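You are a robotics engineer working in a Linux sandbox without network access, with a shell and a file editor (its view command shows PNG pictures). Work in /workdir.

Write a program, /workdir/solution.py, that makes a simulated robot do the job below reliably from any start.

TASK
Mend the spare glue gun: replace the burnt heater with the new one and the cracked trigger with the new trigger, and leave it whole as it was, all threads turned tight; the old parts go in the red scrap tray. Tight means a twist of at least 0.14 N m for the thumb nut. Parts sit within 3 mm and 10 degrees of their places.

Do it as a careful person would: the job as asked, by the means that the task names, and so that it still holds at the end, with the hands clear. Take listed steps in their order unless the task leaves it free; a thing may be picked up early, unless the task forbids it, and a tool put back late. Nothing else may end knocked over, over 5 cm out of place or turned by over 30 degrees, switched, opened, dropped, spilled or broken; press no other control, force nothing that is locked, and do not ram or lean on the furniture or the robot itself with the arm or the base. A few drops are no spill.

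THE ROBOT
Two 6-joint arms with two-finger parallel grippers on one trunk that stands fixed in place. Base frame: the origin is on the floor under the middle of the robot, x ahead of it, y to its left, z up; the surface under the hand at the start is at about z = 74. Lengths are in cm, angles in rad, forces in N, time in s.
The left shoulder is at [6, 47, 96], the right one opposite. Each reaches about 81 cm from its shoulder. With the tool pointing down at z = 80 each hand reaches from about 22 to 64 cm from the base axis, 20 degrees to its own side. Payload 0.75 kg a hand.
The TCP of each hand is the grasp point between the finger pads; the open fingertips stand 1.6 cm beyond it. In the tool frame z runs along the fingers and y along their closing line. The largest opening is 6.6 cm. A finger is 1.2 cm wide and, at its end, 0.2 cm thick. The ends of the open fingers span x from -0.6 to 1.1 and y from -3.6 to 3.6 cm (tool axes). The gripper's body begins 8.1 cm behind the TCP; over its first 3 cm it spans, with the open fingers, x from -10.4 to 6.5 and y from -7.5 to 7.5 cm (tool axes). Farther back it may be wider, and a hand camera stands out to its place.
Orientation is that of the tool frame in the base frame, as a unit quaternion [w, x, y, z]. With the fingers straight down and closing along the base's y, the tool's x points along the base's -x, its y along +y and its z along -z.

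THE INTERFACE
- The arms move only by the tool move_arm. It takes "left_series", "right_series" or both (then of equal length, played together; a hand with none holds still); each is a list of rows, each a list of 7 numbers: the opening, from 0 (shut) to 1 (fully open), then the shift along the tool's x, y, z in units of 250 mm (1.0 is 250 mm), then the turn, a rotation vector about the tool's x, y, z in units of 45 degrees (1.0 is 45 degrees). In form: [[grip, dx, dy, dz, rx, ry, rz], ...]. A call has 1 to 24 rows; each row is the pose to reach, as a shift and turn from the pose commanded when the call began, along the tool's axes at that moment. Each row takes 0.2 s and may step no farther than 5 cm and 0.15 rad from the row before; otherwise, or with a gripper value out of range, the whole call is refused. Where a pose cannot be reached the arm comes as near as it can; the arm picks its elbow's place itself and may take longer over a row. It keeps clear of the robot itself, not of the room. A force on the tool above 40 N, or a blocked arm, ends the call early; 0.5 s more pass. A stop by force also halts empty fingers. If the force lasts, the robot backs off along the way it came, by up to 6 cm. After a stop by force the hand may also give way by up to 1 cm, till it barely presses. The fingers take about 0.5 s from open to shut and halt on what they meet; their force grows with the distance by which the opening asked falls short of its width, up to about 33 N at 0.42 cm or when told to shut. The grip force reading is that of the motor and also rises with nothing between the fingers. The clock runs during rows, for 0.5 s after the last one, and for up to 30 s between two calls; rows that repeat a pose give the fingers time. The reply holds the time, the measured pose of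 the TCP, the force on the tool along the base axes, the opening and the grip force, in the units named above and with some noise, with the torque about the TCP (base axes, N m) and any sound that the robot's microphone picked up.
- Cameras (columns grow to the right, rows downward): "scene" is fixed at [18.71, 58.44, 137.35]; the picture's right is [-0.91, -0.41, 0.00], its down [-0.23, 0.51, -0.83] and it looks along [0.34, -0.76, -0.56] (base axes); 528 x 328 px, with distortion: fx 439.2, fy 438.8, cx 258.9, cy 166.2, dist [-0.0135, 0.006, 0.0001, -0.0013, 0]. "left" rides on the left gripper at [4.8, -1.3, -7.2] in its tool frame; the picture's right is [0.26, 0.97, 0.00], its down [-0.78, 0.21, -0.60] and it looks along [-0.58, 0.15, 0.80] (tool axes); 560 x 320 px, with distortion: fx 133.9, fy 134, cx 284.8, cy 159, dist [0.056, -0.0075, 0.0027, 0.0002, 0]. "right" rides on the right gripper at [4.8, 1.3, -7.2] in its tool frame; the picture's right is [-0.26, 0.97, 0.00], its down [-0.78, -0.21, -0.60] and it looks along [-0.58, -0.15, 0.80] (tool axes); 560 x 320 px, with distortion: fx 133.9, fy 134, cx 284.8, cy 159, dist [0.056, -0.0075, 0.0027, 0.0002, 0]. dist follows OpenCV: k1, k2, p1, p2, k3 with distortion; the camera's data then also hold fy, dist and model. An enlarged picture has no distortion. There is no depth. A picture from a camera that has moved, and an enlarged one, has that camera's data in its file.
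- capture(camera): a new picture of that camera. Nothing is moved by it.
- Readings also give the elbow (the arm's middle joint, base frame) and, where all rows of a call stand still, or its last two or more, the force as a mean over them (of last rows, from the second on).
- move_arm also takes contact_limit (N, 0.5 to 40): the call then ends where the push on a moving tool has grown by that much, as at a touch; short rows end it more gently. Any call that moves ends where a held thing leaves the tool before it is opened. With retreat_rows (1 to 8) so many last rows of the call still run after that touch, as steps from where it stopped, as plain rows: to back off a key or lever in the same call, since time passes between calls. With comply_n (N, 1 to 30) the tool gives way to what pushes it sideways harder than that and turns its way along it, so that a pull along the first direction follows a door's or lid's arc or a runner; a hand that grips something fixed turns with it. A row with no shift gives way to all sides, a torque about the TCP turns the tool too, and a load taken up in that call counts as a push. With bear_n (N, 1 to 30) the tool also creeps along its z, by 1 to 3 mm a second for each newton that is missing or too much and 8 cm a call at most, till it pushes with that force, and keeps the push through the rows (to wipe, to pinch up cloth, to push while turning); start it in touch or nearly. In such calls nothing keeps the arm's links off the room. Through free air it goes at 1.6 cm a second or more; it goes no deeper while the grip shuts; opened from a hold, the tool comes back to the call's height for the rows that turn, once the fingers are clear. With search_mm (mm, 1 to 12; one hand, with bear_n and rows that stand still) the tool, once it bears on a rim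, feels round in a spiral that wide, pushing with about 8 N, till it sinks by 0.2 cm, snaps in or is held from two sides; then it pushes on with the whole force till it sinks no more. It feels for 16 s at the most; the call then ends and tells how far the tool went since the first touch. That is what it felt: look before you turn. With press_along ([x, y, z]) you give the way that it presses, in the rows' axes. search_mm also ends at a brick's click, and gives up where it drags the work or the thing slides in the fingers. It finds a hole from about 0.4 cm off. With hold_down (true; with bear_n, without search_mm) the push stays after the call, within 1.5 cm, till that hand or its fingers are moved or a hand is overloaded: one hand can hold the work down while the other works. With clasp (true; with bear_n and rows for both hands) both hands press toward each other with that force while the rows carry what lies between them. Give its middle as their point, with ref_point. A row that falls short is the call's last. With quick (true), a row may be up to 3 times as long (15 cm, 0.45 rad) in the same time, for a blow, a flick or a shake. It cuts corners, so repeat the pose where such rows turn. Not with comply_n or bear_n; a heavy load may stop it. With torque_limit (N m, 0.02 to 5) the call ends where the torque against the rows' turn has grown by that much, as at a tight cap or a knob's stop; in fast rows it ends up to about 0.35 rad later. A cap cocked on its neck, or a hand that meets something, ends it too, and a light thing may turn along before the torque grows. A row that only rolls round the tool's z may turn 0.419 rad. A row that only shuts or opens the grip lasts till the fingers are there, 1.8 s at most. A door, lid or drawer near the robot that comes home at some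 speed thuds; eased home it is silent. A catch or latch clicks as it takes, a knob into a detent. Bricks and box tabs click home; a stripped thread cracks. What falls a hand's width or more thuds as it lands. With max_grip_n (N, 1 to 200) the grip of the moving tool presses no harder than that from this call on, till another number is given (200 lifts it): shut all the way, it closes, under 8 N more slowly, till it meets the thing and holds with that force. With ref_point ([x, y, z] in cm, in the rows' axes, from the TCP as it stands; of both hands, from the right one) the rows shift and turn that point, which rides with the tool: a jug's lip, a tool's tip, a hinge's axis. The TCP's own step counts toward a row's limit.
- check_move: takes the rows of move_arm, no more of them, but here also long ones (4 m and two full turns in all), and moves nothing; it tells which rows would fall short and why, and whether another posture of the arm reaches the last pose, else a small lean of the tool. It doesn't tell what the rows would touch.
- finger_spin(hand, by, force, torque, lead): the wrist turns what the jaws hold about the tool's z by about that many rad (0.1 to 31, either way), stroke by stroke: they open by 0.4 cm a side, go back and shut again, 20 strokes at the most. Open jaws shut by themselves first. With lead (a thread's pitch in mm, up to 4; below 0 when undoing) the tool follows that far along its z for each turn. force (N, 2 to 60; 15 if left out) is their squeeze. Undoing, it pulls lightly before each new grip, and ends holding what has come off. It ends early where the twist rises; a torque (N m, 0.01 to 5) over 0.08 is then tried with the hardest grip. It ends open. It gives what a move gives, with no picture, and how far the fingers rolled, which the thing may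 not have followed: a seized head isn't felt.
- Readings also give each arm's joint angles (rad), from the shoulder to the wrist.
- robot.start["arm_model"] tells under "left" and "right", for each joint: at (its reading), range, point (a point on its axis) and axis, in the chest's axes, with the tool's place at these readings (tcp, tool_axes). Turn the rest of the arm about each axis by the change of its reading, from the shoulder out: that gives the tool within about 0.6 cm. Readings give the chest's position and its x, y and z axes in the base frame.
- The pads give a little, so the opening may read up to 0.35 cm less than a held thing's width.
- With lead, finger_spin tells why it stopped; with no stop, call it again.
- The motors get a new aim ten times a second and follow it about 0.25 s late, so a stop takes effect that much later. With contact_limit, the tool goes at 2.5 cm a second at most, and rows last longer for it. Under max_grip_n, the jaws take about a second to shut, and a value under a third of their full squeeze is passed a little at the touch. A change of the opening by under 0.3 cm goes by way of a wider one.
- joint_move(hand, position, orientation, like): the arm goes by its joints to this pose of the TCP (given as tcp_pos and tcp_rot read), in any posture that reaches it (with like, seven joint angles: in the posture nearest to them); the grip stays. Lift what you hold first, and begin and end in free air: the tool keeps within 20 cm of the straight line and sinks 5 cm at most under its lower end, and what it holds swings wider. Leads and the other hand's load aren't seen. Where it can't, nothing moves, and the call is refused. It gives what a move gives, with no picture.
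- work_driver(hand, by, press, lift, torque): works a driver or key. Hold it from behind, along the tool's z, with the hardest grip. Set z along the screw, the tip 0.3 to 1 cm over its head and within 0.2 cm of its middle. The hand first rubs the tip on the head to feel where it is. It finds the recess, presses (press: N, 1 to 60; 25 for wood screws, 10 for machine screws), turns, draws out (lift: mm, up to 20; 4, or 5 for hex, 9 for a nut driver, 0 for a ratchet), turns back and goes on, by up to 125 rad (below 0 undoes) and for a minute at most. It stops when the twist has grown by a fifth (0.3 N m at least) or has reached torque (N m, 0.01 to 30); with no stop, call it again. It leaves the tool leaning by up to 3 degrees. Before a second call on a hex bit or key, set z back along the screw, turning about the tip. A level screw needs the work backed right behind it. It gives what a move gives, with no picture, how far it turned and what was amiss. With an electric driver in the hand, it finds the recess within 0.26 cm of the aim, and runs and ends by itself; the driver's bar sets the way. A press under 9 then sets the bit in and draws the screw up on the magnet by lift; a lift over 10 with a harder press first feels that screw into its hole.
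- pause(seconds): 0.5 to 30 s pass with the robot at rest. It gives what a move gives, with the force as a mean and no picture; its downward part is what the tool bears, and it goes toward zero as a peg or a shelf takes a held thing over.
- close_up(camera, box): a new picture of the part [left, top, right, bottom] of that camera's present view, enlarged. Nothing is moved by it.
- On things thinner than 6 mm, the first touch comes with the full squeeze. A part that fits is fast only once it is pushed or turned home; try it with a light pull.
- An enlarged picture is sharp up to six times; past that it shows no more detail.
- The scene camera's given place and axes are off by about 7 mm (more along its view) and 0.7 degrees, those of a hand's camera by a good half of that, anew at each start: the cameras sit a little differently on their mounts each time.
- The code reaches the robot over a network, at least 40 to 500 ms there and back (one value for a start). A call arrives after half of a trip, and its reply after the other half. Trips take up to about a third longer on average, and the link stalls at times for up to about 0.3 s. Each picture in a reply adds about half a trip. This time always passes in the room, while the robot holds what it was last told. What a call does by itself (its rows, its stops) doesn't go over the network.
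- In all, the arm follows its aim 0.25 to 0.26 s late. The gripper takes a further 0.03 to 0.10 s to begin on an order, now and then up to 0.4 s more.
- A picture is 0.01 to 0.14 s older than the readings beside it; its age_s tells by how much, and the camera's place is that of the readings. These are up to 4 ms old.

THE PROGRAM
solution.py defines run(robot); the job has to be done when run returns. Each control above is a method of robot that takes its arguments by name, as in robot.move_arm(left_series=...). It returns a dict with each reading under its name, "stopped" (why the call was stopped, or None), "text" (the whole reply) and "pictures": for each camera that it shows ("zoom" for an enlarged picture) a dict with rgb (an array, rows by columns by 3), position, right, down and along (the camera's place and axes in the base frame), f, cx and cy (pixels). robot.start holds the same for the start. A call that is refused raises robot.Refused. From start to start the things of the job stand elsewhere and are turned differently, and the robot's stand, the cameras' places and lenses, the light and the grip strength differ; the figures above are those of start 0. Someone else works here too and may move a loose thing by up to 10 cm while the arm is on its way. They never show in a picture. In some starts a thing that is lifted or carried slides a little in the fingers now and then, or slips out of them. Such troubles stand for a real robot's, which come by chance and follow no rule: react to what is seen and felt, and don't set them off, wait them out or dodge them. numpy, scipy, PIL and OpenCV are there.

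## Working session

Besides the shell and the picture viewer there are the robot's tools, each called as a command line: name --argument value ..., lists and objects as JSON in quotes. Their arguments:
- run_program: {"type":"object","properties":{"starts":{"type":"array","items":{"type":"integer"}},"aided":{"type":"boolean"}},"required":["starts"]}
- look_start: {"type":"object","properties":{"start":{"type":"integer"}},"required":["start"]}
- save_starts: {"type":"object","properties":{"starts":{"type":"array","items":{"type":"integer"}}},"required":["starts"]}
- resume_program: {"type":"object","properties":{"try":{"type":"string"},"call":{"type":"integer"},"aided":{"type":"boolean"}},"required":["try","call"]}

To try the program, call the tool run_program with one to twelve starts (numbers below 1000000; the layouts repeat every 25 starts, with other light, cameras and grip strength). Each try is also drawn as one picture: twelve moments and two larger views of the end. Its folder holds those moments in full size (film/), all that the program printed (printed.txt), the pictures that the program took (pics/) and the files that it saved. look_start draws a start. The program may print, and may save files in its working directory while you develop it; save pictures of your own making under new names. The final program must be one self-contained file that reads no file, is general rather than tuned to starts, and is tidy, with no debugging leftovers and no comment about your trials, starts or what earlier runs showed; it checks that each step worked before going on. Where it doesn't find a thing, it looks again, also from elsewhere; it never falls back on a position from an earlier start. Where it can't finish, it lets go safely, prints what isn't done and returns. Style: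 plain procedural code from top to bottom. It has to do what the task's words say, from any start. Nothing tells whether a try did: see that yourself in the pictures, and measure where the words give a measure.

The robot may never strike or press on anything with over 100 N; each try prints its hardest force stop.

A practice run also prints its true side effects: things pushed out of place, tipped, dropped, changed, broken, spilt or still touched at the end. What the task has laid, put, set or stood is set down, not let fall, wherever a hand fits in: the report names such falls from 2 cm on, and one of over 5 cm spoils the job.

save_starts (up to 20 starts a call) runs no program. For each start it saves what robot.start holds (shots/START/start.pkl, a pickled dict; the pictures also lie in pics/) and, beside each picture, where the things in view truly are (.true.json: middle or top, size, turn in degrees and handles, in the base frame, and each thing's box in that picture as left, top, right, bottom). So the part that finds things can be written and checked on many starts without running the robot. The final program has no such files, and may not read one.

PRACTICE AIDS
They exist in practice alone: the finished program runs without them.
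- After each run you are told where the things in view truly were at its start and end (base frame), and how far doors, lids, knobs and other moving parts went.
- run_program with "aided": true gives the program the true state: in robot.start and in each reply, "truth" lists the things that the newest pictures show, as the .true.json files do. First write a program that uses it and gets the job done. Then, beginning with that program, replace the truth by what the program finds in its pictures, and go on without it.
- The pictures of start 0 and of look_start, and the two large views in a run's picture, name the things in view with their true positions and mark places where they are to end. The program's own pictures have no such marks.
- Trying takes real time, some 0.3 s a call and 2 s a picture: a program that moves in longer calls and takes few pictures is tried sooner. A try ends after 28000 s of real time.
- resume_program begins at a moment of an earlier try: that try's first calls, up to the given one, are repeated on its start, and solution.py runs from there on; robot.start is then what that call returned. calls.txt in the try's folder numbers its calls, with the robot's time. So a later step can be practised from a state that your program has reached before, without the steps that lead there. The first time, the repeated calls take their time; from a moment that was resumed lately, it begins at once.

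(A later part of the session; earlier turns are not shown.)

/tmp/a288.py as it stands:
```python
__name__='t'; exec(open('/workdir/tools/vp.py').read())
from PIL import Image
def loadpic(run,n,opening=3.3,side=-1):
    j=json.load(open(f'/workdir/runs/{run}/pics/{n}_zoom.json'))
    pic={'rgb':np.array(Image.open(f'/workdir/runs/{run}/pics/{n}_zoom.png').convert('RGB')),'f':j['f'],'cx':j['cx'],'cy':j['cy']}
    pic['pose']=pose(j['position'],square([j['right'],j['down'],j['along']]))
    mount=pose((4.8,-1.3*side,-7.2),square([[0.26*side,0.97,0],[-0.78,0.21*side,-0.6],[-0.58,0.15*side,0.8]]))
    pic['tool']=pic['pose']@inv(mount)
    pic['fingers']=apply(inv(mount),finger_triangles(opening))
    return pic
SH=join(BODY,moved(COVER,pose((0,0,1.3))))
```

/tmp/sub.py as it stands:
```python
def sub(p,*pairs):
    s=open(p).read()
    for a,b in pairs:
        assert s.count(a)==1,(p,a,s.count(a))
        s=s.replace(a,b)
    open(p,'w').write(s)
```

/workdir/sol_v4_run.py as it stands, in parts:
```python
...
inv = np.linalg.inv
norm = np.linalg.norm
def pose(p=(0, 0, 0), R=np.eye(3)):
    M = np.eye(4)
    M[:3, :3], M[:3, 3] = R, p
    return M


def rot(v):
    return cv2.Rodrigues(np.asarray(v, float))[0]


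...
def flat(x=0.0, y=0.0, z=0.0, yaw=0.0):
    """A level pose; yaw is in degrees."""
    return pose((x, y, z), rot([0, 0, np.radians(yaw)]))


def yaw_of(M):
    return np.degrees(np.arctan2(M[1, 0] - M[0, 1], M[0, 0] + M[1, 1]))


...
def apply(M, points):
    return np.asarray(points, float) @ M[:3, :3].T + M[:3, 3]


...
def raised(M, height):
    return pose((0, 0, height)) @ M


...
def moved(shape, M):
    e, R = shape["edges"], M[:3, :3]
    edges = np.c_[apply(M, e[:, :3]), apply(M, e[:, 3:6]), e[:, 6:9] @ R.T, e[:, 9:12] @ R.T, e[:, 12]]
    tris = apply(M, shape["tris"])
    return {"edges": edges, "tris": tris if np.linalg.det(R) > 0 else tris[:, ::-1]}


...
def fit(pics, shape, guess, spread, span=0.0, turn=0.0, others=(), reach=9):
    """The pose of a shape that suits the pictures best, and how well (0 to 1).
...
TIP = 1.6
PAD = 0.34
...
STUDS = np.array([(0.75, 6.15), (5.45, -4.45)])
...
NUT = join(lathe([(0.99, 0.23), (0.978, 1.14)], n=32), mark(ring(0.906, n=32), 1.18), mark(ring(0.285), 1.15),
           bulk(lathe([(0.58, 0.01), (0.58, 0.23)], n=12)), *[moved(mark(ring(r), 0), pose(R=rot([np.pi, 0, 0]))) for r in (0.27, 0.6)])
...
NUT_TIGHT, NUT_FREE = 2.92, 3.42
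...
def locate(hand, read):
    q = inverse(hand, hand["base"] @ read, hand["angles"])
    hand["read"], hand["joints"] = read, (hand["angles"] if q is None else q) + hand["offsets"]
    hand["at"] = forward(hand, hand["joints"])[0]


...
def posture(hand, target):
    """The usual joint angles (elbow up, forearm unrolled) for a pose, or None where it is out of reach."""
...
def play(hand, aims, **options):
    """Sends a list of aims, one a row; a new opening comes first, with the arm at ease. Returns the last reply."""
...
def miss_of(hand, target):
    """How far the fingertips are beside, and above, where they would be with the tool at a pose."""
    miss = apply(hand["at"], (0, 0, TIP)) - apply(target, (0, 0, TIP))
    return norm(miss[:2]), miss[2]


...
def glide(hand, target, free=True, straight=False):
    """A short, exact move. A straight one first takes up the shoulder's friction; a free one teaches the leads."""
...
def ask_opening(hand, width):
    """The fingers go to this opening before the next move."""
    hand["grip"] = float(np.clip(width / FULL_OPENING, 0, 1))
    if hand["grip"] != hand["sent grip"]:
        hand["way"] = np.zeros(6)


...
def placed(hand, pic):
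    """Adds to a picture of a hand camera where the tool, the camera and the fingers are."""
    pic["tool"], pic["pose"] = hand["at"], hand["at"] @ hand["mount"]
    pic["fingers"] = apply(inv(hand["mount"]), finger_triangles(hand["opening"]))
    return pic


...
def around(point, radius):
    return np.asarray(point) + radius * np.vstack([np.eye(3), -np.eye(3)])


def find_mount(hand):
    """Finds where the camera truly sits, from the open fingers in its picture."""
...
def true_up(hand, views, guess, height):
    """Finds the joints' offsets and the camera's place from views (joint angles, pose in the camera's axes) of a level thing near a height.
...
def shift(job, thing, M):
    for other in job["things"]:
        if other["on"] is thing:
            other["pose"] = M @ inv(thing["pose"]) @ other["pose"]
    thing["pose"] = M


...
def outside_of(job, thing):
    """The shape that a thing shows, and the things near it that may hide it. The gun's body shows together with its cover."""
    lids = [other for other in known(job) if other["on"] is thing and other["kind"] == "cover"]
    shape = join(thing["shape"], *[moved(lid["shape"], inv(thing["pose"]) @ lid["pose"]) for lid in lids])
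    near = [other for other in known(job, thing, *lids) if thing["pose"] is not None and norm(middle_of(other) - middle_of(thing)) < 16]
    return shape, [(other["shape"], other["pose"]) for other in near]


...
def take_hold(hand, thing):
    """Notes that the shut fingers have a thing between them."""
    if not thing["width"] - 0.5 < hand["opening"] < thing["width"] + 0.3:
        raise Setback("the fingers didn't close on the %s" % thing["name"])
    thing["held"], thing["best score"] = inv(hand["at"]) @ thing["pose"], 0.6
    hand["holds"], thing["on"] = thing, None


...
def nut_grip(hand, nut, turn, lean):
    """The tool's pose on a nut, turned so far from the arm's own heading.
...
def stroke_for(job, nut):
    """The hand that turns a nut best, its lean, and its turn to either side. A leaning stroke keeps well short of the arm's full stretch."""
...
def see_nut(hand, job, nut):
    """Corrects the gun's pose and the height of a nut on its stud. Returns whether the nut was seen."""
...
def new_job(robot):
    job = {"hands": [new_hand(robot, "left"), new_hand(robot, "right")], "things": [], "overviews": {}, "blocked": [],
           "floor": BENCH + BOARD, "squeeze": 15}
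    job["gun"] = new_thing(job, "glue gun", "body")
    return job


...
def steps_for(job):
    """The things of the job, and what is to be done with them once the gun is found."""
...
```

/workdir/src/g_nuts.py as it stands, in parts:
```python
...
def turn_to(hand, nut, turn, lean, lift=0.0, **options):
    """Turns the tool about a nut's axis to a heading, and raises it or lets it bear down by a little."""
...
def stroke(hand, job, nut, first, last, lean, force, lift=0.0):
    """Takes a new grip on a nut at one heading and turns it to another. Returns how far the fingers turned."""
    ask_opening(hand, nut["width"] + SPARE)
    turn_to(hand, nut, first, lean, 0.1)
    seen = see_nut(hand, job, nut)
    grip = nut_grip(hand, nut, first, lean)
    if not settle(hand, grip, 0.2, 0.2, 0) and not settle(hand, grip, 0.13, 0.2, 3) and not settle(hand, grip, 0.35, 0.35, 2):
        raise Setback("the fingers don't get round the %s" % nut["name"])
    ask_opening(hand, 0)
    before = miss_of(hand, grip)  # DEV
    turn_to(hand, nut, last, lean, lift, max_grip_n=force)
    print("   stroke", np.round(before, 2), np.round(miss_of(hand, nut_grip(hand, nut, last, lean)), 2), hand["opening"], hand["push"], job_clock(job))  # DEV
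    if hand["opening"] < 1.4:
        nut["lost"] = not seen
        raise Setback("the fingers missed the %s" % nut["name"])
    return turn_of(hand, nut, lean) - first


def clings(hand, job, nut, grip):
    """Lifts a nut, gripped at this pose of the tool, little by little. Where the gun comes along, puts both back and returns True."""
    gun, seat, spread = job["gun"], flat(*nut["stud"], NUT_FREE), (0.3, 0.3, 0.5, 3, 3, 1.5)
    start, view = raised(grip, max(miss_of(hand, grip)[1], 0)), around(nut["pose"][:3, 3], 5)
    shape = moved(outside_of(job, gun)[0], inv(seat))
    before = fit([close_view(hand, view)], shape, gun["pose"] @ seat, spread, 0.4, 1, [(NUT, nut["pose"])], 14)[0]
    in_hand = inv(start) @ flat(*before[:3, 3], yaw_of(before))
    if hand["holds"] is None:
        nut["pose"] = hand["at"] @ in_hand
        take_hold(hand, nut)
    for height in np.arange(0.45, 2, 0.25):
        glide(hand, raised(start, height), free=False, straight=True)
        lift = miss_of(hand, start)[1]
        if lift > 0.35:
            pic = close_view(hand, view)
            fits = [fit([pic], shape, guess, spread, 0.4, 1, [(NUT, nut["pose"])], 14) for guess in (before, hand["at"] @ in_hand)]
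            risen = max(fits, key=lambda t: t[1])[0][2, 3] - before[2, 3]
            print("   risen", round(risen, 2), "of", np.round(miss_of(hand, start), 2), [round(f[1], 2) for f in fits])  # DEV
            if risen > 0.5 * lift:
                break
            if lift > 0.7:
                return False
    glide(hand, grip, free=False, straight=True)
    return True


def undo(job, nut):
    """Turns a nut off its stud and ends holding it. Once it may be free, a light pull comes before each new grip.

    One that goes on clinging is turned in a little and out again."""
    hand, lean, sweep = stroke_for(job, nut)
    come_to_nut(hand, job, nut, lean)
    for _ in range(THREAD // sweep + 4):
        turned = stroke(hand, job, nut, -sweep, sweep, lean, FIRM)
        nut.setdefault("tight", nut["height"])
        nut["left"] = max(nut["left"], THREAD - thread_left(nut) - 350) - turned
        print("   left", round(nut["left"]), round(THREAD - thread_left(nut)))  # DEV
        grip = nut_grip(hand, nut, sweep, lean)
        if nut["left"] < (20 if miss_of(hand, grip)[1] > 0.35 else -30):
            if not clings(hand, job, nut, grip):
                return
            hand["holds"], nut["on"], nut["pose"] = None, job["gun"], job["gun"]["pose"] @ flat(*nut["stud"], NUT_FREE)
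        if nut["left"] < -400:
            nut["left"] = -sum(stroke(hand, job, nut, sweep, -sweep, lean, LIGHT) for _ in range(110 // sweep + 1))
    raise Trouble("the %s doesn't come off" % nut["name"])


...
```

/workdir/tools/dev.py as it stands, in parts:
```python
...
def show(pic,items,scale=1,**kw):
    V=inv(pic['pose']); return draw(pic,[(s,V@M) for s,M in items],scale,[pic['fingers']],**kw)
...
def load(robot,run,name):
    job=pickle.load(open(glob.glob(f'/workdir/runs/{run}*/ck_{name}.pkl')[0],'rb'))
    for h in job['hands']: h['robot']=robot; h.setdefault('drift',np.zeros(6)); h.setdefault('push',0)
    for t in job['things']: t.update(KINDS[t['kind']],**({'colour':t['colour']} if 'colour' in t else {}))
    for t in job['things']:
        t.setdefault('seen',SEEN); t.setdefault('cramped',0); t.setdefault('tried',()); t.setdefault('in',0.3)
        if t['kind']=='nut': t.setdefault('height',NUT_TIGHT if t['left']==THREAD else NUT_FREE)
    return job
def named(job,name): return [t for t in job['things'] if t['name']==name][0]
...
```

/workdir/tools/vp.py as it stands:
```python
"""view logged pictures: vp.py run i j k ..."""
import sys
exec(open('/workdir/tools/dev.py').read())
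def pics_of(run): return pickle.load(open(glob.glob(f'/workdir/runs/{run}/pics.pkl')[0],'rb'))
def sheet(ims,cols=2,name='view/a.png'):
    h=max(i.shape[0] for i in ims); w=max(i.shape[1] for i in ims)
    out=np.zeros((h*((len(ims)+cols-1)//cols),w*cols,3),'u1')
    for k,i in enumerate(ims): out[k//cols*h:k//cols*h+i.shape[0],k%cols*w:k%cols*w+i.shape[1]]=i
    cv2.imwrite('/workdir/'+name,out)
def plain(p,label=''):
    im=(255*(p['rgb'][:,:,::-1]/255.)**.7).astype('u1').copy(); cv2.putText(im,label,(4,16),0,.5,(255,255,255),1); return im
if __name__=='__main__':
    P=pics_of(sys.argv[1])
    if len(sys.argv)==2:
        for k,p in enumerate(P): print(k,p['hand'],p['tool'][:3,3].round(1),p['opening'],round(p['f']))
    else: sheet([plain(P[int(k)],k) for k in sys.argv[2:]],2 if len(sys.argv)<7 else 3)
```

View /workdir/view/a.png

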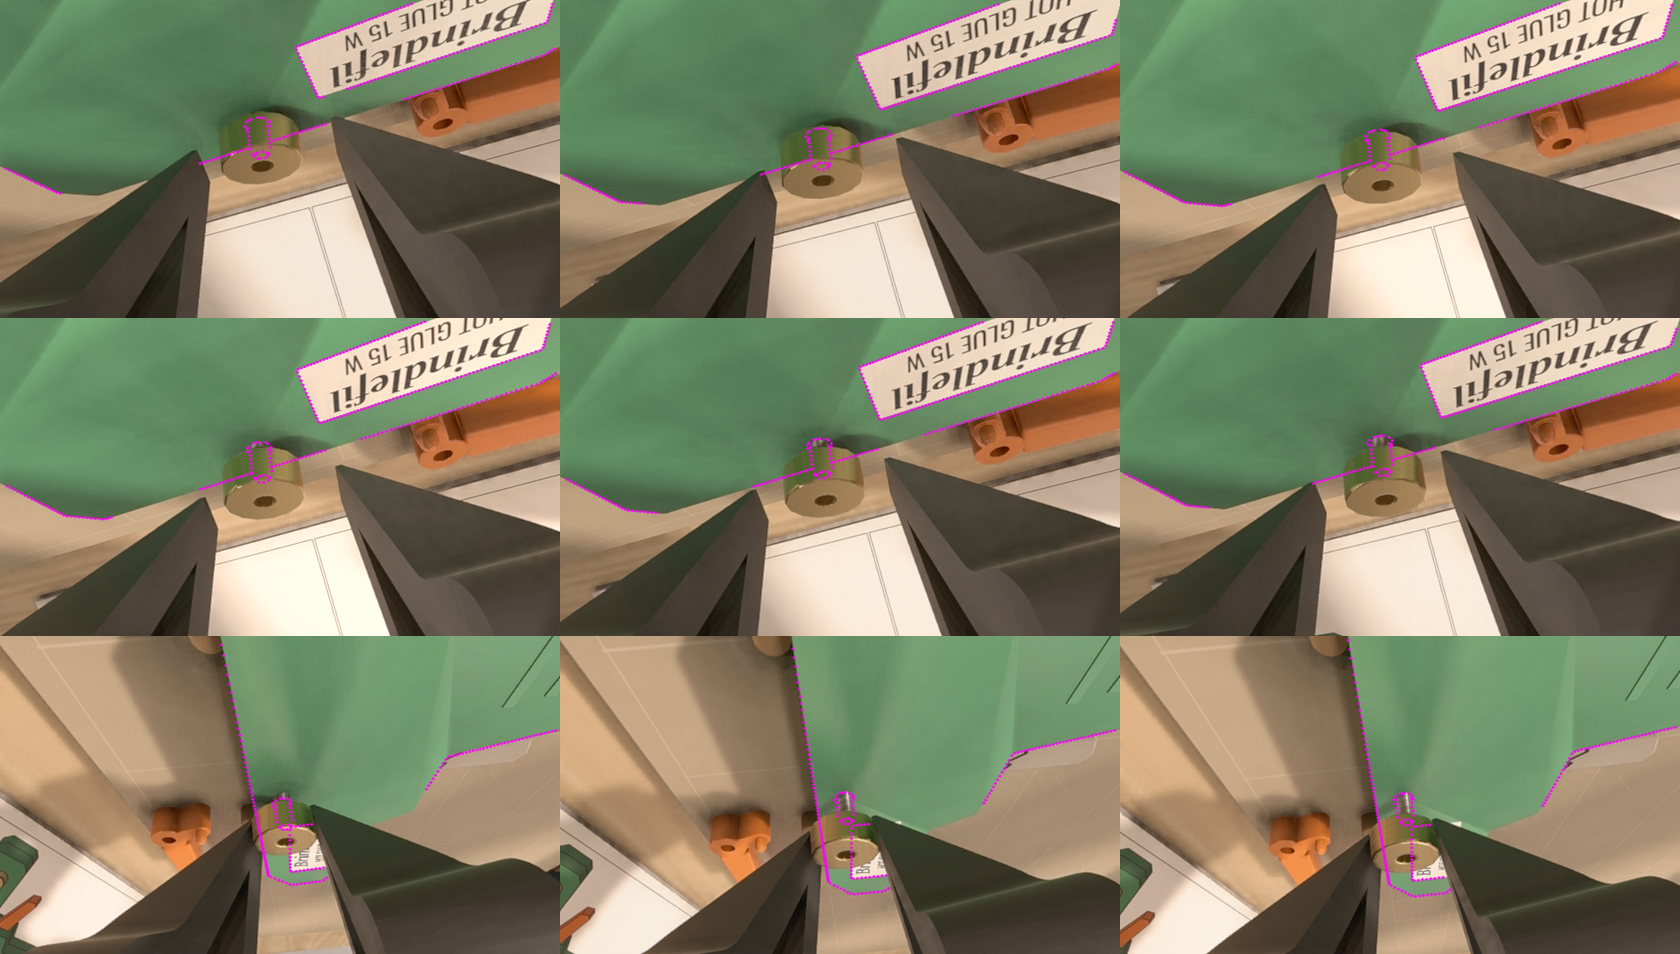

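```bash
cd /workdir && cat > /tmp/b.py <<'E'
exec(open('/tmp/a288.py').read())
run='052_start288'
seat=flat(*STUDS[0],NUT_FREE)
shape=moved(SH,inv(seat)); spread=(0.3,0.3,0.5,3,3,1.5)
P=[loadpic(run,n,1.9) for n in ('174','177','179')]
G=pose((42.8,-0.88,74.6),rot(np.radians([-2.6,-2.1,-86.7])))
# nut pose in the first picture
N0=max([fit([P[0]],NUT,raised(G@seat,z),(0.3,0.3,0.3,1,1,1),reach=14) for z in (0,.2,.4)],key=lambda t:t[1]); print('nut',ps(N0[0]),N0[1])
held=inv(P[0]['tool'])@N0[0]
ims=[]
before,s=fit([P[0]],shape,G@seat,spread,0.4,1,[(NUT,N0[0])],14); print('before',ps(before),s)
ims.append(show(P[0],[(shape,before)]))
ims.append(plain(P[0]))
for extra in (0,):
  in_hand=inv(raised(P[0]['tool'],extra))@pose(before[:3,3],(G@seat)[:3,:3])
  for p in P[1:]:
    for guess in (before,p['tool']@in_hand):
        M,s=fit([p],shape,guess,spread,0.4,1,[(NUT,p['tool']@held)],14)
        print(ps(guess),'->',ps(M),round(s,3),'risen',round(M[2,3]-before[2,3],2))
        ims.append(show(p,[(shape,M)]))
sheet(ims,2)
E
python3 /tmp/b.py
```

```text
nut [49.01 -0.79 77.91] rv[ -2.4  -2.2 -86.7] 0.798781348231673
before [49.02 -0.89 78.  ] rv[ -2.5  -2.1 -85.9] 0.9155587241621727
[49.02 -0.89 78.  ] rv[ -2.5  -2.1 -85.9] -> [49.   -1.09 78.03] rv[ -2.5  -2.3 -86.7] 0.94 risen 0.04
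[49.17 -1.29 78.61] rv[ -3.5  -2.6 -86.8] -> [49.33 -1.45 78.33] rv[ -4.   -2.3 -86. ] 0.604 risen 0.33
[49.02 -0.89 78.  ] rv[ -2.5  -2.1 -85.9] -> [48.96 -1.1  77.96] rv[ -2.5  -2.4 -86.6] 0.926 risen -0.04
[49.13 -1.36 78.67] rv[ -3.7  -2.4 -87.3] -> [48.96 -1.13 78.49] rv[ -6.7  -3.9 -86.9] 0.632 risen 0.49
```

View /workdir/view/a.png

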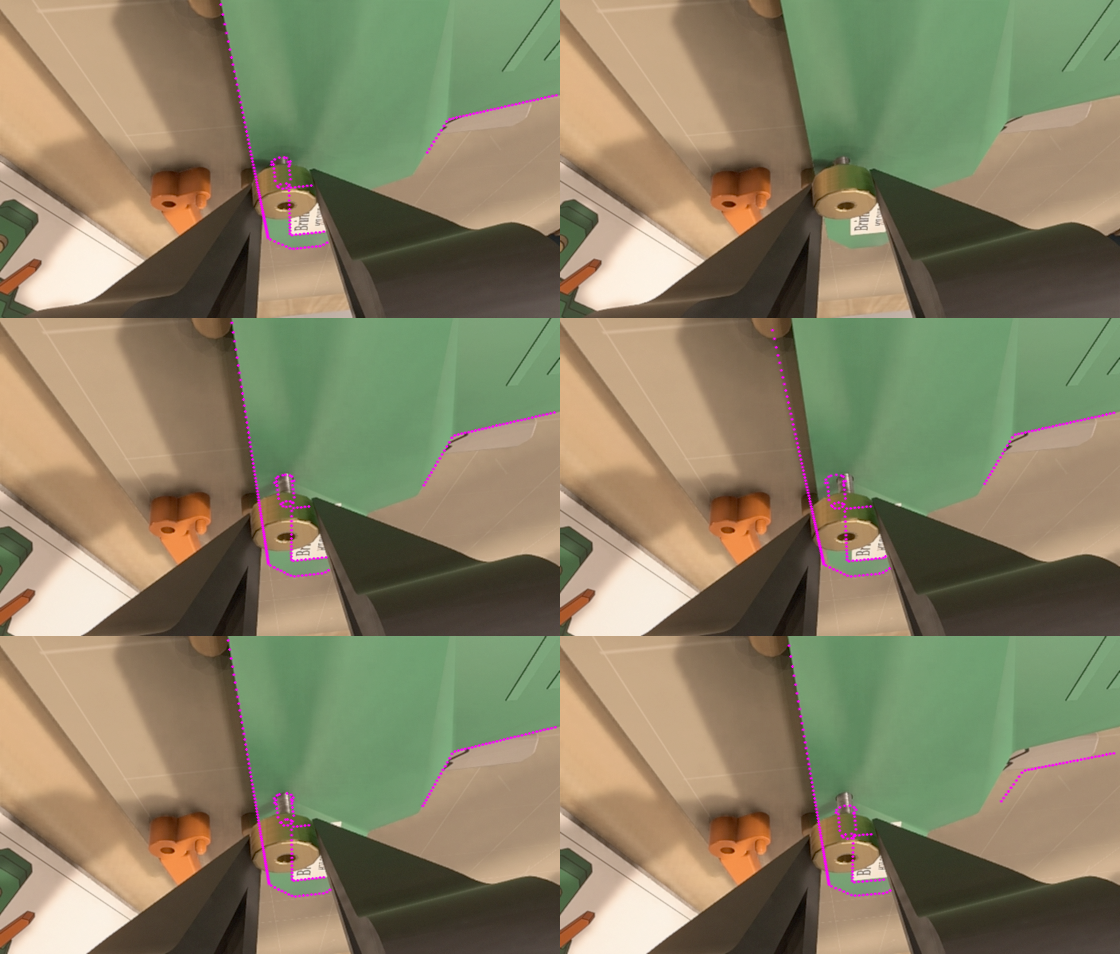

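save_starts --starts '[288]'

```text
shots/288: start.pkl, pics/000_scene.true.json, pics/000_right.true.json, pics/000_left.true.json
```

```bash
cd /workdir && python3 - <<'E'
import json,glob,numpy as np
for f in sorted(glob.glob('runs/052_start288/pics/*_zoom.json'))[:30]:
    j=json.load(open(f)); print(f[-13:-10],j['position'],np.round(j['along'],2),j['f'])
E
```

```text
004 [38.52, -5.78, 100.68] [ 0.55  0.41 -0.73] 314.8
006 [41.41, -3.73, 97.46] [ 0.71  0.14 -0.69] 325.5
009 [42.44, -5.84, 97.03] [ 0.36  0.67 -0.65] 356.4
011 [37.05, -7.4, 96.64] [ 0.5   0.36 -0.79] 493.5
012 [37.05, -7.4, 96.64] [ 0.5   0.36 -0.79] 366.4
015 [45.75, -6.54, 96.7] [-0.53  0.26 -0.81] 339.8
017 [42.0, -8.07, 90.73] [ 0.21  0.79 -0.58] 308.6
020 [37.36, -1.89, 91.53] [ 0.75  0.06 -0.66] 327.7
022 [40.77, 0.46, 96.6] [ 0.06 -0.58 -0.81] 316.8
025 [37.05, -7.32, 91.51] [ 0.5   0.36 -0.79] 301.4
027 [34.71, -27.57, 101.41] [ 0.57  0.18 -0.8 ] 300.8
029 [31.1, -26.03, 98.24] [ 0.61 -0.11 -0.79] 297.8
032 [32.32, -31.34, 98.47] [ 0.38  0.44 -0.81] 304.2
034 [29.48, -14.04, 91.3] [ 0.61  0.05 -0.79] 337.8
037 [32.18, -14.49, 91.61] [ 0.21  0.53 -0.82] 339.0
039 [50.73, -25.24, 100.94] [ 0.59  0.08 -0.8 ] 294.5
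042 [46.86, -9.52, 98.36] [ 0.72  0.43 -0.54] 317.7
046 [35.98, 6.66, 97.28] [ 0.49 -0.37 -0.79] 482.4
047 [35.98, 6.66, 97.28] [ 0.49 -0.37 -0.79] 629.4
049 [39.57, -1.07, 97.44] [ 0.08  0.58 -0.81] 346.3
052 [36.43, 1.22, 92.39] [ 0.75 -0.08 -0.66] 285.5
054 [41.17, 7.19, 91.67] [ 0.2  -0.8  -0.57] 308.6
057 [44.78, 5.64, 97.44] [-0.54 -0.25 -0.8 ] 300.6
059 [36.24, 6.75, 92.36] [ 0.49 -0.37 -0.79] 511.0
062 [50.53, 11.94, 89.76] [ 0.49 -0.69 -0.54] 339.5
064 [47.53, 7.34, 89.89] [ 0.79 -0.18 -0.58] 331.8
072 [42.8, -6.79, 85.64] [ 0.71  0.56 -0.43] 456.2
073 [42.78, -6.79, 85.52] [ 0.71  0.56 -0.44] 465.3
078 [41.77, 0.78, 83.96] [ 0.88 -0.29 -0.37] 434.0
082 [41.61, 0.68, 84.21] [ 0.88 -0.29 -0.37] 439.1
```

```bash
cd /workdir && cat > /tmp/emu.py <<'E'
exec(open('/tmp/a288.py').read())
run='052_start288'
class R: pass
rb=R(); rb.start=pickle.load(open('/workdir/shots/288/start.pkl','rb')); rb.Refused=KeyError
job=new_job(rb); steps=steps_for.__wrapped__ if 0 else None
hand=job['hands'][1]; nominal=hand['mount'].copy()
def goto(n,opening):
    p=loadpic(run,n)
    read=p['pose']@inv(nominal)
    hand['angles']=posture(hand,read); hand['opening']=opening
    locate(hand,read)
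    return placed(hand,{k:p[k] for k in('rgb','f','cx','cy')})
CUR=[None]
def close_view(h,pts): return goto(*CUR[0])
CUR[0]=('011',6.62); goto(*CUR[0]); print(find_mount(hand))
gun=job['gun']; gun['pose']=flat(42.7,-1.5,75.2,-88); gun['lost']=False
steps=steps_for(job)
G=gun['pose']; shape=outside_of(job,gun)[0]; views=[]
for n in '012 015 017 020 022 025'.split():
    pic=goto(n,6.62)
    seen = fit([pic], shape, G, (1, 1, 1, 3, 3, 3), 2.0 if views else 3.5, 6, reach=14)[0]
    seen, score = fit([pic], shape, seen, (1, 1, 1, 3, 3, 3), 0.4, 1)
    print(n,ps(seen),score)
    if score>.55: G=seen; views.append((hand['joints'],inv(pic['pose'])@seen))
G,spread=true_up(hand,views,G,job['floor']); print(ps(G),spread)
shift(job,gun,G); job['floor']=G[2,3]
nut=named(job,'upper nut')
for n in "072 073 078 082 087 091 098 103 108 113 118 123 128 132 137 142 147 151 156 161 165 169".split():
    CUR[0]=(n,3.3); goto(*CUR[0]); see_nut(hand,job,nut)
E
cat > /tmp/b.py <<'E'
exec(open('/tmp/emu.py').read())
seat, spread = flat(*nut["stud"], NUT_FREE), (0.3, 0.3, 0.5, 3, 3, 1.5)
shape = moved(outside_of(job, gun)[0], inv(seat))
p=goto('174',1.9)
lean,sweep=stroke_for(job,nut)[1:]; print(lean,sweep)
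grip=nut_grip(hand,nut,sweep,lean); print('miss',miss_of(hand,grip))
start=raised(grip, max(miss_of(hand, grip)[1], 0))
before,s = fit([p], shape, gun["pose"] @ seat, spread, 0.4, 1, [(NUT, nut["pose"])], 14)
print('guess',ps(gun['pose']@seat),'before',ps(before),s)
ims=[show(p,[(shape,gun['pose']@seat)]),show(p,[(shape,before)])]
in_hand = inv(start) @ flat(*before[:3, 3], yaw_of(before))
for n in ('177','179'):
    pic=goto(n,1.9); print('lift',miss_of(hand,start))
    for guess in (before, hand["at"] @ in_hand):
        M,s=fit([pic], shape, guess, spread, 0.4, 1, [(NUT, hand['at']@in_hand)], 14)
        print(ps(guess),'->',ps(M),round(s,3),'risen',round(M[2,3]-before[2,3],2))
        ims.append(show(pic,[(shape,M)]))
sheet(ims,2)
E
python3 /tmp/b.py | tail -32
```

```text
   nut [49.47 -0.77 78.21] 3.14 0.59
   gun [43.28  0.01 75.06] rv[  0.1   0.1 -90.3] 0.88
   nut [49.42 -0.78 78.23] 3.166 0.59
   gun [43.22  0.01 75.05] rv[  0.1   0.1 -90.4] 0.89
   nut [49.36 -0.79 78.24] 3.189 0.6
   gun [43.21 -0.01 75.07] rv[  0.1   0.1 -90.3] 0.88
   nut [49.36 -0.81 78.28] 3.214 0.62
   gun [43.23 -0.02 75.07] rv[  0.1   0.1 -90.3] 0.89
   nut [49.37 -0.81 78.31] 3.238 0.61
   gun [43.25 -0.01 75.07] rv[  0.1   0.1 -90.4] 0.89
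   nut [49.4  -0.81 78.33] 3.262 0.61
   gun [43.21  0.01 75.08] rv[  0.1   0.1 -90.4] 0.89
   nut [49.36 -0.79 78.37] 3.288 0.61
   gun [43.22 -0.   75.09] rv[  0.1   0.1 -90.5] 0.88
   nut [49.36 -0.82 78.4 ] 3.312 0.61
   gun [43.24 -0.   75.06] rv[  0.1   0.1 -90.6] 0.87
   nut [49.38 -0.82 78.4 ] 3.34 0.6
   gun [43.22 -0.   75.06] rv[  0.1   0.1 -90.3] 0.88
   nut [49.37 -0.79 78.43] 3.363 0.62
   gun [43.31 -0.02 75.06] rv[  0.1   0.1 -90.3] 0.87
   nut [49.46 -0.81 78.45] 3.39 0.6
   gun [43.33  0.06 75.06] rv[  0.1   0.1 -90.1] 0.87
   nut [49.47 -0.71 78.47] 3.411 0.55
30 55
miss (np.float64(0.39410146093574644), np.float64(0.37352395017961726))
guess [49.47 -0.71 78.48] rv[  0.1   0.1 -90.1] before [49.52 -0.48 78.92] rv[ -0.2   0.6 -89.2] 0.9179361936165039
lift (np.float64(0.17646608922445284), np.float64(0.6084096782651898))
[49.52 -0.48 78.92] rv[ -0.2   0.6 -89.2] -> [49.48 -0.63 78.96] rv[ -0.3   0.7 -89.9] 0.895 risen 0.04
[49.7  -0.46 79.53] rv[  0.4  -0.2 -88.8] -> [49.8  -0.14 79.31] rv[ -3.   -2.1 -90.2] 0.276 risen 0.39
lift (np.float64(0.15145695965600758), np.float64(0.6668121249024921))
[49.52 -0.48 78.92] rv[ -0.2   0.6 -89.2] -> [49.44 -0.65 78.9 ] rv[ -0.3   0.5 -89.9] 0.871 risen -0.02
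[49.66 -0.54 79.58] rv[  0.1   0.  -89.3] -> [49.48  0.2  78.68] rv[ -3.4   1.7 -90. ] 0.512 risen -0.24
```

View /workdir/view/a.png

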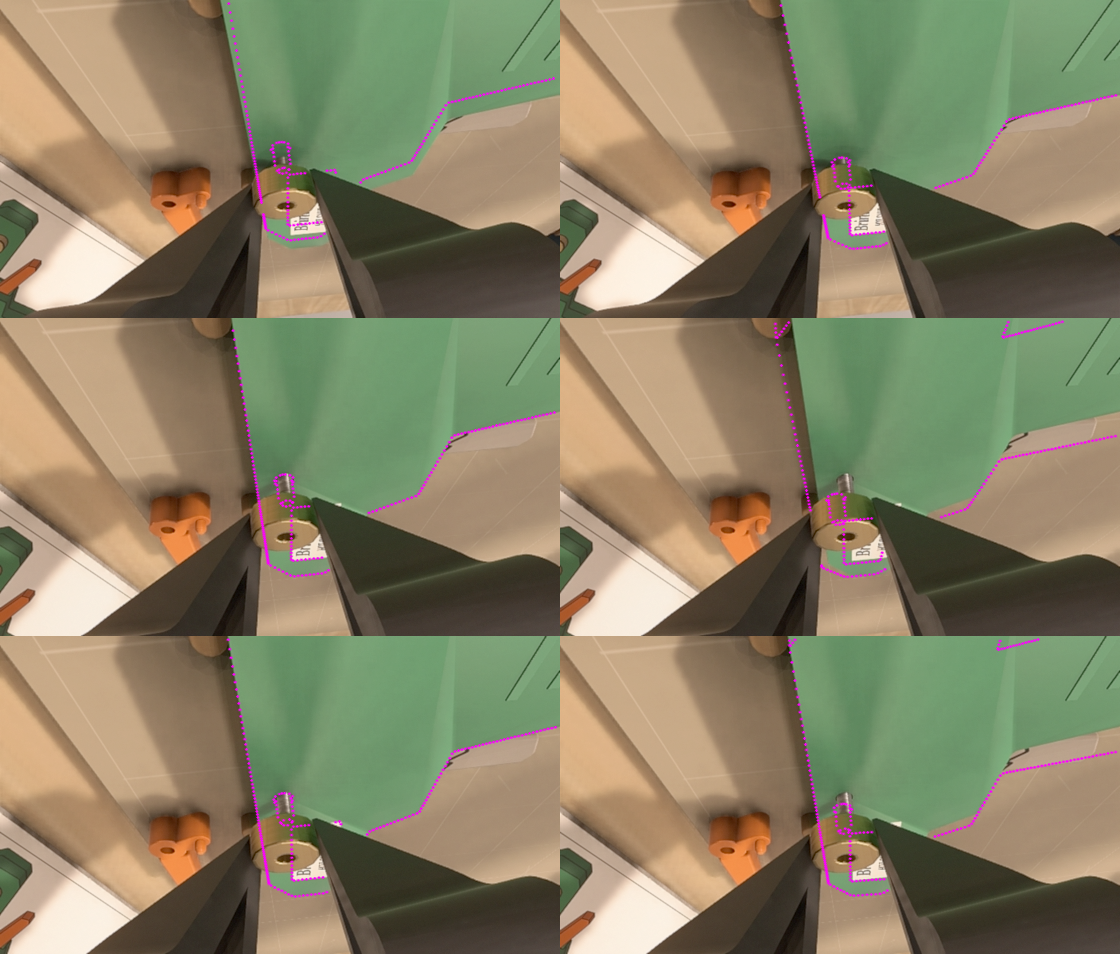

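```bash
cd /workdir && cat > /tmp/b.py <<'E'
exec(open('/tmp/emu.py').read())
seat, spread = flat(*nut["stud"], NUT_FREE), (0.3, 0.3, 0.5, 3, 3, 1.5)
shape = moved(outside_of(job, gun)[0], inv(seat))
lean,sweep=stroke_for(job,nut)[1:]
rng=np.random.default_rng(0)
print('=====')
for k in range(24):
    op=rng.uniform(1.75,2.0)
    p=goto('174',op)
    grip=nut_grip(hand,nut,sweep,lean)
    start=raised(grip, max(miss_of(hand, grip)[1], 0))
    d=rng.normal(0,.05,3)
    before,s = fit([p], shape, pose(d)@gun["pose"] @ seat, spread, 0.4, 1, [(NUT, nut["pose"])], 14)
    in_hand = inv(start) @ flat(*before[:3, 3], yaw_of(before))
    out=[]
    for n in ('177','179'):
        pic=goto(n,op)
        F=[fit([pic], shape, guess, spread, 0.4, 1, [(NUT, hand['at']@in_hand)], 14) for guess in (before, hand["at"] @ in_hand)]
        out+=[(round(M[2,3]-before[2,3],2),round(s_,2)) for M,s_ in F]
    print(d.round(2),ps(before),round(s,2),str(out).replace('np.float64',''))
E
python3 /tmp/b.py | sed -n '/=====/,$p'
```

```text
=====
[-0.01  0.03  0.01] [49.52 -0.48 78.92] rv[ -0.2   0.7 -89.2] 0.92 [((0.05), 0.9), ((0.4), 0.27), ((-0.02), 0.88), ((-0.22), 0.51)]
[0.02 0.07 0.05] [49.52 -0.48 78.92] rv[ -0.2   0.6 -89.2] 0.91 [((0.05), 0.9), ((0.41), 0.3), ((-0.02), 0.87), ((-0.23), 0.51)]
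[-0.06 -0.03  0.  ] [49.52 -0.48 78.92] rv[ -0.3   0.7 -89.2] 0.92 [((0.05), 0.91), ((0.37), 0.28), ((-0.02), 0.87), ((-0.23), 0.52)]
[-0.01 -0.06 -0.04] [49.53 -0.75 78.94] rv[ -4.   -3.1 -89.7] 0.65 [((0.13), 0.68), ((0.4), 0.64), ((0.1), 0.68), ((0.38), 0.52)]
[-0.02  0.02  0.05] [49.52 -0.48 78.92] rv[ -0.2   0.6 -89.2] 0.9 [((0.05), 0.9), ((0.41), 0.32), ((-0.02), 0.88), ((-0.25), 0.51)]
[ 0.07 -0.03  0.02] [49.52 -0.48 78.92] rv[ -0.2   0.6 -89.2] 0.93 [((0.04), 0.9), ((0.4), 0.28), ((-0.02), 0.87), ((-0.23), 0.5)]
[ 0.   -0.04 -0.05] [49.53 -0.75 78.94] rv[ -4.1  -3.1 -89.7] 0.65 [((0.2), 0.68), ((0.41), 0.64), ((0.04), 0.68), ((0.3), 0.52)]
[ 0.01 -0.05 -0.01] [49.53 -0.74 78.94] rv[ -3.9  -3.3 -89.7] 0.62 [((0.12), 0.68), ((0.41), 0.65), ((0.08), 0.69), ((0.06), 0.41)]
[0.03 0.01 0.02] [49.52 -0.48 78.92] rv[ -0.2   0.6 -89.2] 0.94 [((0.05), 0.9), ((0.31), 0.29), ((-0.02), 0.87), ((-0.23), 0.5)]
[-0.01  0.04  0.07] [49.52 -0.47 78.92] rv[ -0.2   0.6 -89.2] 0.92 [((0.05), 0.9), ((0.36), 0.27), ((-0.02), 0.88), ((-0.23), 0.51)]
[0.08 0.07 0.04] [49.52 -0.48 78.92] rv[ -0.2   0.6 -89.2] 0.92 [((0.04), 0.9), ((0.4), 0.27), ((-0.02), 0.89), ((-0.23), 0.52)]
[-0.02  0.07  0.1 ] [49.51 -0.46 78.96] rv[ -0.    0.  -89.2] 0.9 [((0.0), 0.89), ((-0.2), 0.5), ((-0.06), 0.85), ((-0.27), 0.51)]
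[ 0.07  0.02 -0.06] [49.52 -0.73 78.93] rv[ -4.   -3.2 -89.6] 0.63 [((0.2), 0.68), ((0.29), 0.64), ((0.12), 0.69), ((-0.25), 0.53)]
[ 0.03 -0.06  0.02] [49.53 -0.75 78.93] rv[ -4.   -3.  -89.8] 0.61 [((0.18), 0.68), ((0.4), 0.63), ((0.1), 0.69), ((0.52), 0.5)]
[ 0.03 -0.06 -0.03] [49.52 -0.74 78.95] rv[ -3.9  -3.4 -89.7] 0.64 [((0.13), 0.69), ((0.27), 0.65), ((0.1), 0.69), ((0.07), 0.4)]
[-0.06  0.09 -0.02] [49.52 -0.48 78.91] rv[ -0.3   0.7 -89.2] 0.93 [((0.05), 0.9), ((0.41), 0.29), ((-0.01), 0.88), ((-0.23), 0.52)]
[-0.01  0.08  0.07] [49.52 -0.47 78.92] rv[ -0.2   0.6 -89.2] 0.93 [((0.04), 0.89), ((0.42), 0.26), ((-0.02), 0.89), ((-0.24), 0.52)]
[-0.11  0.    0.03] [49.52 -0.48 78.92] rv[ -0.3   0.7 -89.2] 0.94 [((0.05), 0.9), ((0.35), 0.26), ((-0.01), 0.88), ((-0.22), 0.52)]
[-0.03  0.09 -0.07] [49.52 -0.72 78.94] rv[ -4.   -3.3 -89.6] 0.67 [((0.2), 0.67), ((0.28), 0.65), ((0.1), 0.68), ((-0.27), 0.51)]
[0.05 0.   0.1 ] [49.52 -0.47 78.92] rv[ -0.2   0.6 -89.2] 0.88 [((0.05), 0.89), ((0.41), 0.28), ((-0.03), 0.87), ((-0.22), 0.51)]
[-0.03 -0.02 -0.05] [49.52 -0.71 78.94] rv[ -3.9  -3.4 -89.7] 0.65 [((0.13), 0.68), ((0.27), 0.64), ((0.09), 0.69), ((0.06), 0.4)]
[0.03 0.03 0.06] [49.51 -0.47 78.92] rv[ -0.2   0.6 -89.2] 0.9 [((0.04), 0.9), ((0.39), 0.29), ((-0.02), 0.89), ((-0.2), 0.51)]
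[ 0.08 -0.01  0.08] [49.52 -0.47 78.92] rv[ -0.2   0.6 -89.2] 0.89 [((0.04), 0.9), ((0.42), 0.29), ((-0.02), 0.88), ((-0.2), 0.52)]
[-0.04  0.01  0.05] [49.52 -0.48 78.92] rv[ -0.2   0.6 -89.2] 0.89 [((0.03), 0.89), ((0.4), 0.31), ((-0.03), 0.88), ((-0.24), 0.52)]
```

```bash
cd /workdir && cp -r src src_bak_v4 && cat /tmp/sub.py && python3 - <<'E'
exec(open('/tmp/sub.py').read())
s=open('src/g_nuts.py').read()
a=s.index('def clings('); b=s.index('def undo(')
new='''def see_seat(hand, job, nut, *guesses):
    """Where a free nut would sit on its stud, going by the gun. Few of its edges may show, so it is sought from several guesses and heights."""
    shape = moved(outside_of(job, job["gun"])[0], inv(flat(*nut["stud"], NUT_FREE)))
    pic = close_view(hand, around(guesses[0][:3, 3], 5))
    tries = [fit([pic], shape, raised(guess, z), (0.3, 0.3, 0.5, 3, 3, 1.5), 0.4, 1, [(NUT, nut["pose"])], 14)
             for guess in guesses for z in (-0.25, 0, 0.25)]
    M = max(tries, key=lambda t: t[1])[0]
    print("   seat", ps(M), [round(t[1], 2) for t in tries])  # DEV
    return flat(*M[:3, 3], yaw_of(M))


def clings(hand, job, nut, grip):
    """Lifts a nut, gripped at this pose of the tool, little by little. Where the gun comes along, puts both back and returns True.

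    A nut that then stands higher over the gun than before has come off after all, and is lifted again."""
    start, seat = raised(grip, max(miss_of(hand, grip)[1], 0)), job["gun"]["pose"] @ flat(*nut["stud"], NUT_FREE)
    seat = see_seat(hand, job, nut, seat, hand["at"] @ inv(grip) @ seat)
    in_hand = inv(hand["at"]) @ seat
    if hand["holds"] is None:
        nut["pose"] = seat
        take_hold(hand, nut)

    def gap():
        carried = hand["at"] @ in_hand
        return carried[2, 3] - see_seat(hand, job, nut, seat, carried)[2, 3]

    for _ in range(3):
        for height in np.arange(0.45, 2, 0.25):
            glide(hand, raised(start, height), free=False, straight=True)
            lift = miss_of(hand, start)[1]
            if lift > 0.35 and gap() < 0.5 * lift:
                break
            if lift > 0.7:
                return False
        glide(hand, grip, free=False, straight=True)
        if gap() < 0.25:
            break
    return True


'''
open('src/g_nuts.py','w').write(s[:a]+new+s[b:])
sub('src/g_nuts.py',('''    ask_opening(hand, 0)
    before = miss_of(hand, grip)  # DEV
    turn_to(hand, nut, last, lean, lift, max_grip_n=force)
''','''    ask_opening(hand, 0)
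    if not seen:
        play(hand, [], max_grip_n=force)
    before = miss_of(hand, grip)  # DEV
    if hand["opening"] > 1.4:
        turn_to(hand, nut, last, lean, lift, max_grip_n=force)
'''))
E
grep -c risen runs/04[89]*/printed.txt runs/050*/printed.txt; grep -h risen runs/04[89]*/printed.txt runs/050*/printed.txt
```

```text
def sub(p,*pairs):
    s=open(p).read()
    for a,b in pairs:
        assert s.count(a)==1,(p,a,s.count(a))
        s=s.replace(a,b)
    open(p,'w').write(s)
runs/048_start257/printed.txt:4
runs/048_start262/printed.txt:6
runs/048_start265/printed.txt:5
runs/048_start272/printed.txt:5
runs/048_start274/printed.txt:4
runs/049_start272/printed.txt:4
runs/050_start275/printed.txt:3
runs/050_start276/printed.txt:5
runs/050_start277/printed.txt:12
runs/050_start278/printed.txt:10
runs/050_start279/printed.txt:13
   risen -0.1 of [0.06 0.68] [0.94, 0.45]
   risen 0.2 of [0.08 0.96] [0.68, 0.38]
   risen -0.04 of [0.01 0.6 ] [0.99, 0.81]
   risen -0.1 of [0.15 0.93] [0.99, 0.8]
   risen -0.01 of [0.05 0.37] [0.95, 0.94]
   risen -0.01 of [0.16 0.57] [0.94, 0.7]
   risen -0.03 of [0.19 1.3 ] [0.94, 0.56]
   risen 0.03 of [0.02 0.43] [0.94, 0.94]
   risen 0.03 of [0.06 0.65] [0.94, 0.82]
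   risen 0.01 of [0.03 0.93] [0.98, 0.83]
   risen -0.01 of [0.18 0.39] [0.91, 0.67]
   risen -0.02 of [0.11 0.86] [0.87, 0.35]
   risen -0.01 of [0.29 0.62] [0.97, 0.97]
   risen -0.01 of [0.11 0.62] [0.92, 0.91]
   risen -0.03 of [0.07 0.96] [0.96, 0.85]
   risen 0.0 of [0.03 0.57] [0.9, 0.91]
   risen -0.0 of [0.12 0.9 ] [0.9, 0.54]
   risen -0.15 of [0.12 0.47] [0.99, 0.97]
   risen -0.02 of [0.06 0.65] [0.99, 0.99]
   risen -0.04 of [0.06 1.09] [0.95, 0.55]
   risen 0.0 of [0.17 0.37] [0.84, 0.51]
   risen 0.02 of [0.14 0.75] [0.82, 0.36]
   risen 0.0 of [0.07 0.53] [0.99, 0.99]
   risen -0.03 of [0.13 0.71] [0.99, 0.98]
   risen -0.17 of [0.07 0.49] [0.78, 0.77]
   risen -0.0 of [0.22 0.91] [0.73, 0.73]
   risen -0.04 of [0.02 0.6 ] [0.75, 0.69]
   risen 0.02 of [0.05 0.74] [0.74, 0.69]
   risen 0.01 of [0.08 0.73] [0.9, 0.9]
   risen -0.04 of [0.16 0.68] [0.96, 0.96]
   risen -0.03 of [0.08 0.71] [0.96, 0.95]
   risen 0.09 of [0.21 0.41] [0.85, 0.84]
   risen 0.06 of [0.19 0.61] [0.84, 0.83]
   risen 0.08 of [0.2  0.72] [0.81, 0.81]
   risen 0.03 of [0.06 0.58] [0.94, 0.93]
   risen 0.01 of [0.07 0.83] [0.97, 0.97]
   risen -0.01 of [0.13 0.46] [0.93, 0.91]
   risen -0.02 of [0.12 0.63] [0.91, 0.69]
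   risen 0.01 of [0.16 1.18] [0.9, 0.39]
   risen -0.02 of [0.06 0.56] [0.99, 0.99]
   risen -0.01 of [0.01 0.79] [0.99, 0.75]
   risen -0.03 of [0.12 0.43] [0.78, 0.66]
   risen 0.14 of [0.1  0.61] [0.77, 0.66]
   risen 0.73 of [0.05 1.14] [0.65, 0.65]
   risen -0.1 of [0.01 0.6 ] [0.73, 0.73]
   risen -0.03 of [0.09 0.89] [0.74, 0.66]
   risen -0.0 of [0.02 0.66] [0.73, 0.69]
   risen 0.03 of [0.14 0.87] [0.73, 0.68]
   risen -0.05 of [0.13 0.48] [0.93, 0.64]
   risen -0.01 of [0.07 0.98] [0.89, 0.53]
   risen -0.0 of [0.09 0.53] [0.92, 0.92]
   risen 0.01 of [0.22 0.9 ] [0.95, 0.88]
   risen -0.01 of [0.03 0.49] [0.63, 0.63]
   risen 0.01 of [0.07 0.64] [0.62, 0.62]
   risen 0.01 of [0.03 0.96] [0.62, 0.63]
   risen 0.0 of [0.07 0.64] [0.68, 0.69]
   risen -0.05 of [0.1  0.64] [0.68, 0.68]
   risen 0.02 of [0.05 1.11] [0.69, 0.69]
   risen -0.01 of [0.17 0.42] [0.66, 0.66]
   risen -0.0 of [0.15 0.57] [0.67, 0.66]
   risen -0.05 of [0.2  0.61] [0.68, 0.67]
   risen -0.04 of [0.1  1.11] [0.69, 0.33]
   risen -0.07 of [0.03 0.56] [0.98, 0.98]
   risen -0.01 of [0.21 0.95] [0.98, 0.52]
   risen -0.03 of [0.11 0.67] [0.71, 0.71]
   risen 0.02 of [0.11 0.91] [0.71, 0.71]
   risen -0.03 of [0.02 0.52] [0.69, 0.69]
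   risen 0.0 of [0.09 0.63] [0.71, 0.7]
   risen -0.08 of [0.11 0.9 ] [0.72, 0.72]
   risen -0.11 of [0.09 0.62] [0.7, 0.7]
   risen -0.02 of [0.1  0.97] [0.71, 0.71]
```

```bash
cd /workdir && cat > /tmp/t_seat.py <<'E'
__name__='t'; exec(open('/workdir/tools/vp.py').read())
import re,io,contextlib
rng=np.random.default_rng(1)
tot={'single':[0,0],'multi':[0,0]}
for run in sys.argv[1:]:
    P=pics_of(run); txt=open(f'/workdir/runs/{run}/printed.txt').read()
    cks=[(int(c),n) for n,c in re.findall(r'## checkpoint (\w+) at call (\d+)',txt)]
    for k,p in enumerate(P):
        if not 1.55<p['opening']<2.15: continue
        prior=[n for c,n in cks if c<p['n']]
        if not prior: continue
        job=load(None,run,prior[-1]); gun=job['gun']
        if named(job,'cover')['on'] is not gun: continue
        tip=apply(inv(gun['pose'])@p['tool'],(PAD,0,TIP))
        i=int(np.argmin(norm(STUDS-tip[:2],axis=1)))
        if norm(STUDS[i]-tip[:2])>1.3 or tip[2]>5.0: continue
        nut=named(job,['upper nut','lower nut'][i])
        seat=gun['pose']@flat(*STUDS[i],NUT_FREE)
        nut['pose']=raised(seat,max(tip[2]-3.8,0))
        shape=moved(outside_of(job,gun)[0],inv(flat(*STUDS[i],NUT_FREE)))
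        F=lambda g:fit([p],shape,g,(0.3,0.3,0.5,3,3,1.5),0.4,1,[(NUT,nut['pose'])],14)
        res={'single':[],'multi':[]}
        for _ in range(3):
            d=rng.normal(0,.15,3)*(1,1,1.3); g=pose(d)@seat; g2=pose(rng.normal(0,.15,3))@seat
            T=[F(raised(x,z)) for x in (g,g2) for z in (0,-.25,.25)]
            res['single'].append(T[0]); res['multi'].append(max(T,key=lambda t:t[1]))
        ref=max(res['multi'],key=lambda t:t[1]); line=''
        for key in res:
            e=[t[0][2,3]-ref[0][2,3] for t in res[key]]
            tot[key][0]+=sum(abs(x)>.12 for x in e); tot[key][1]+=len(e)
            if max(np.abs(e))>.12: line+=f' {key} {np.round(e,2)} {[round(t[1],2) for t in res[key]]}'
        if line: print(run,k,p['n'],round(ref[1],2),line,flush=True)
print(tot)
E
(time python3 /tmp/t_seat.py 048_start257 048_start262 048_start265 048_start274 050_start275 > /tmp/o1.txt) 2>&1 | grep real &
(time python3 /tmp/t_seat.py 050_start276 050_start277 050_start278 050_start279 > /tmp/o2.txt) 2>&1 | grep real; wait; cat /tmp/o1.txt /tmp/o2.txt
```

```text
real	1m7.290s
real	1m23.498s
048_start262 125 601 0.82  single [-0.53  0.   -0.  ] [0.67, 0.81, 0.81]
048_start265 104 490 0.77  single [0.12 0.15 0.15] [0.74, 0.74, 0.74]
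{'single': [np.int64(3), 135], 'multi': [np.int64(0), 135]}
050_start277 97 465 0.66  single [-0.   -0.   -0.49] [0.66, 0.66, 0.65]
050_start277 129 606 0.74  single [-0.44 -0.44 -0.44] [0.71, 0.71, 0.71] multi [-0.44 -0.45  0.  ] [0.71, 0.71, 0.74]
050_start278 95 428 0.68  single [ 0.   -0.01  0.13] [0.67, 0.68, 0.52]
050_start278 100 442 0.64  single [0.56 0.56 0.54] [0.61, 0.61, 0.61] multi [0.53 0.53 0.  ] [0.62, 0.62, 0.64]
050_start278 101 445 0.61  single [0.23 0.01 0.01] [0.51, 0.61, 0.61]
{'single': [np.int64(9), 201], 'multi': [np.int64(4), 201]}
```

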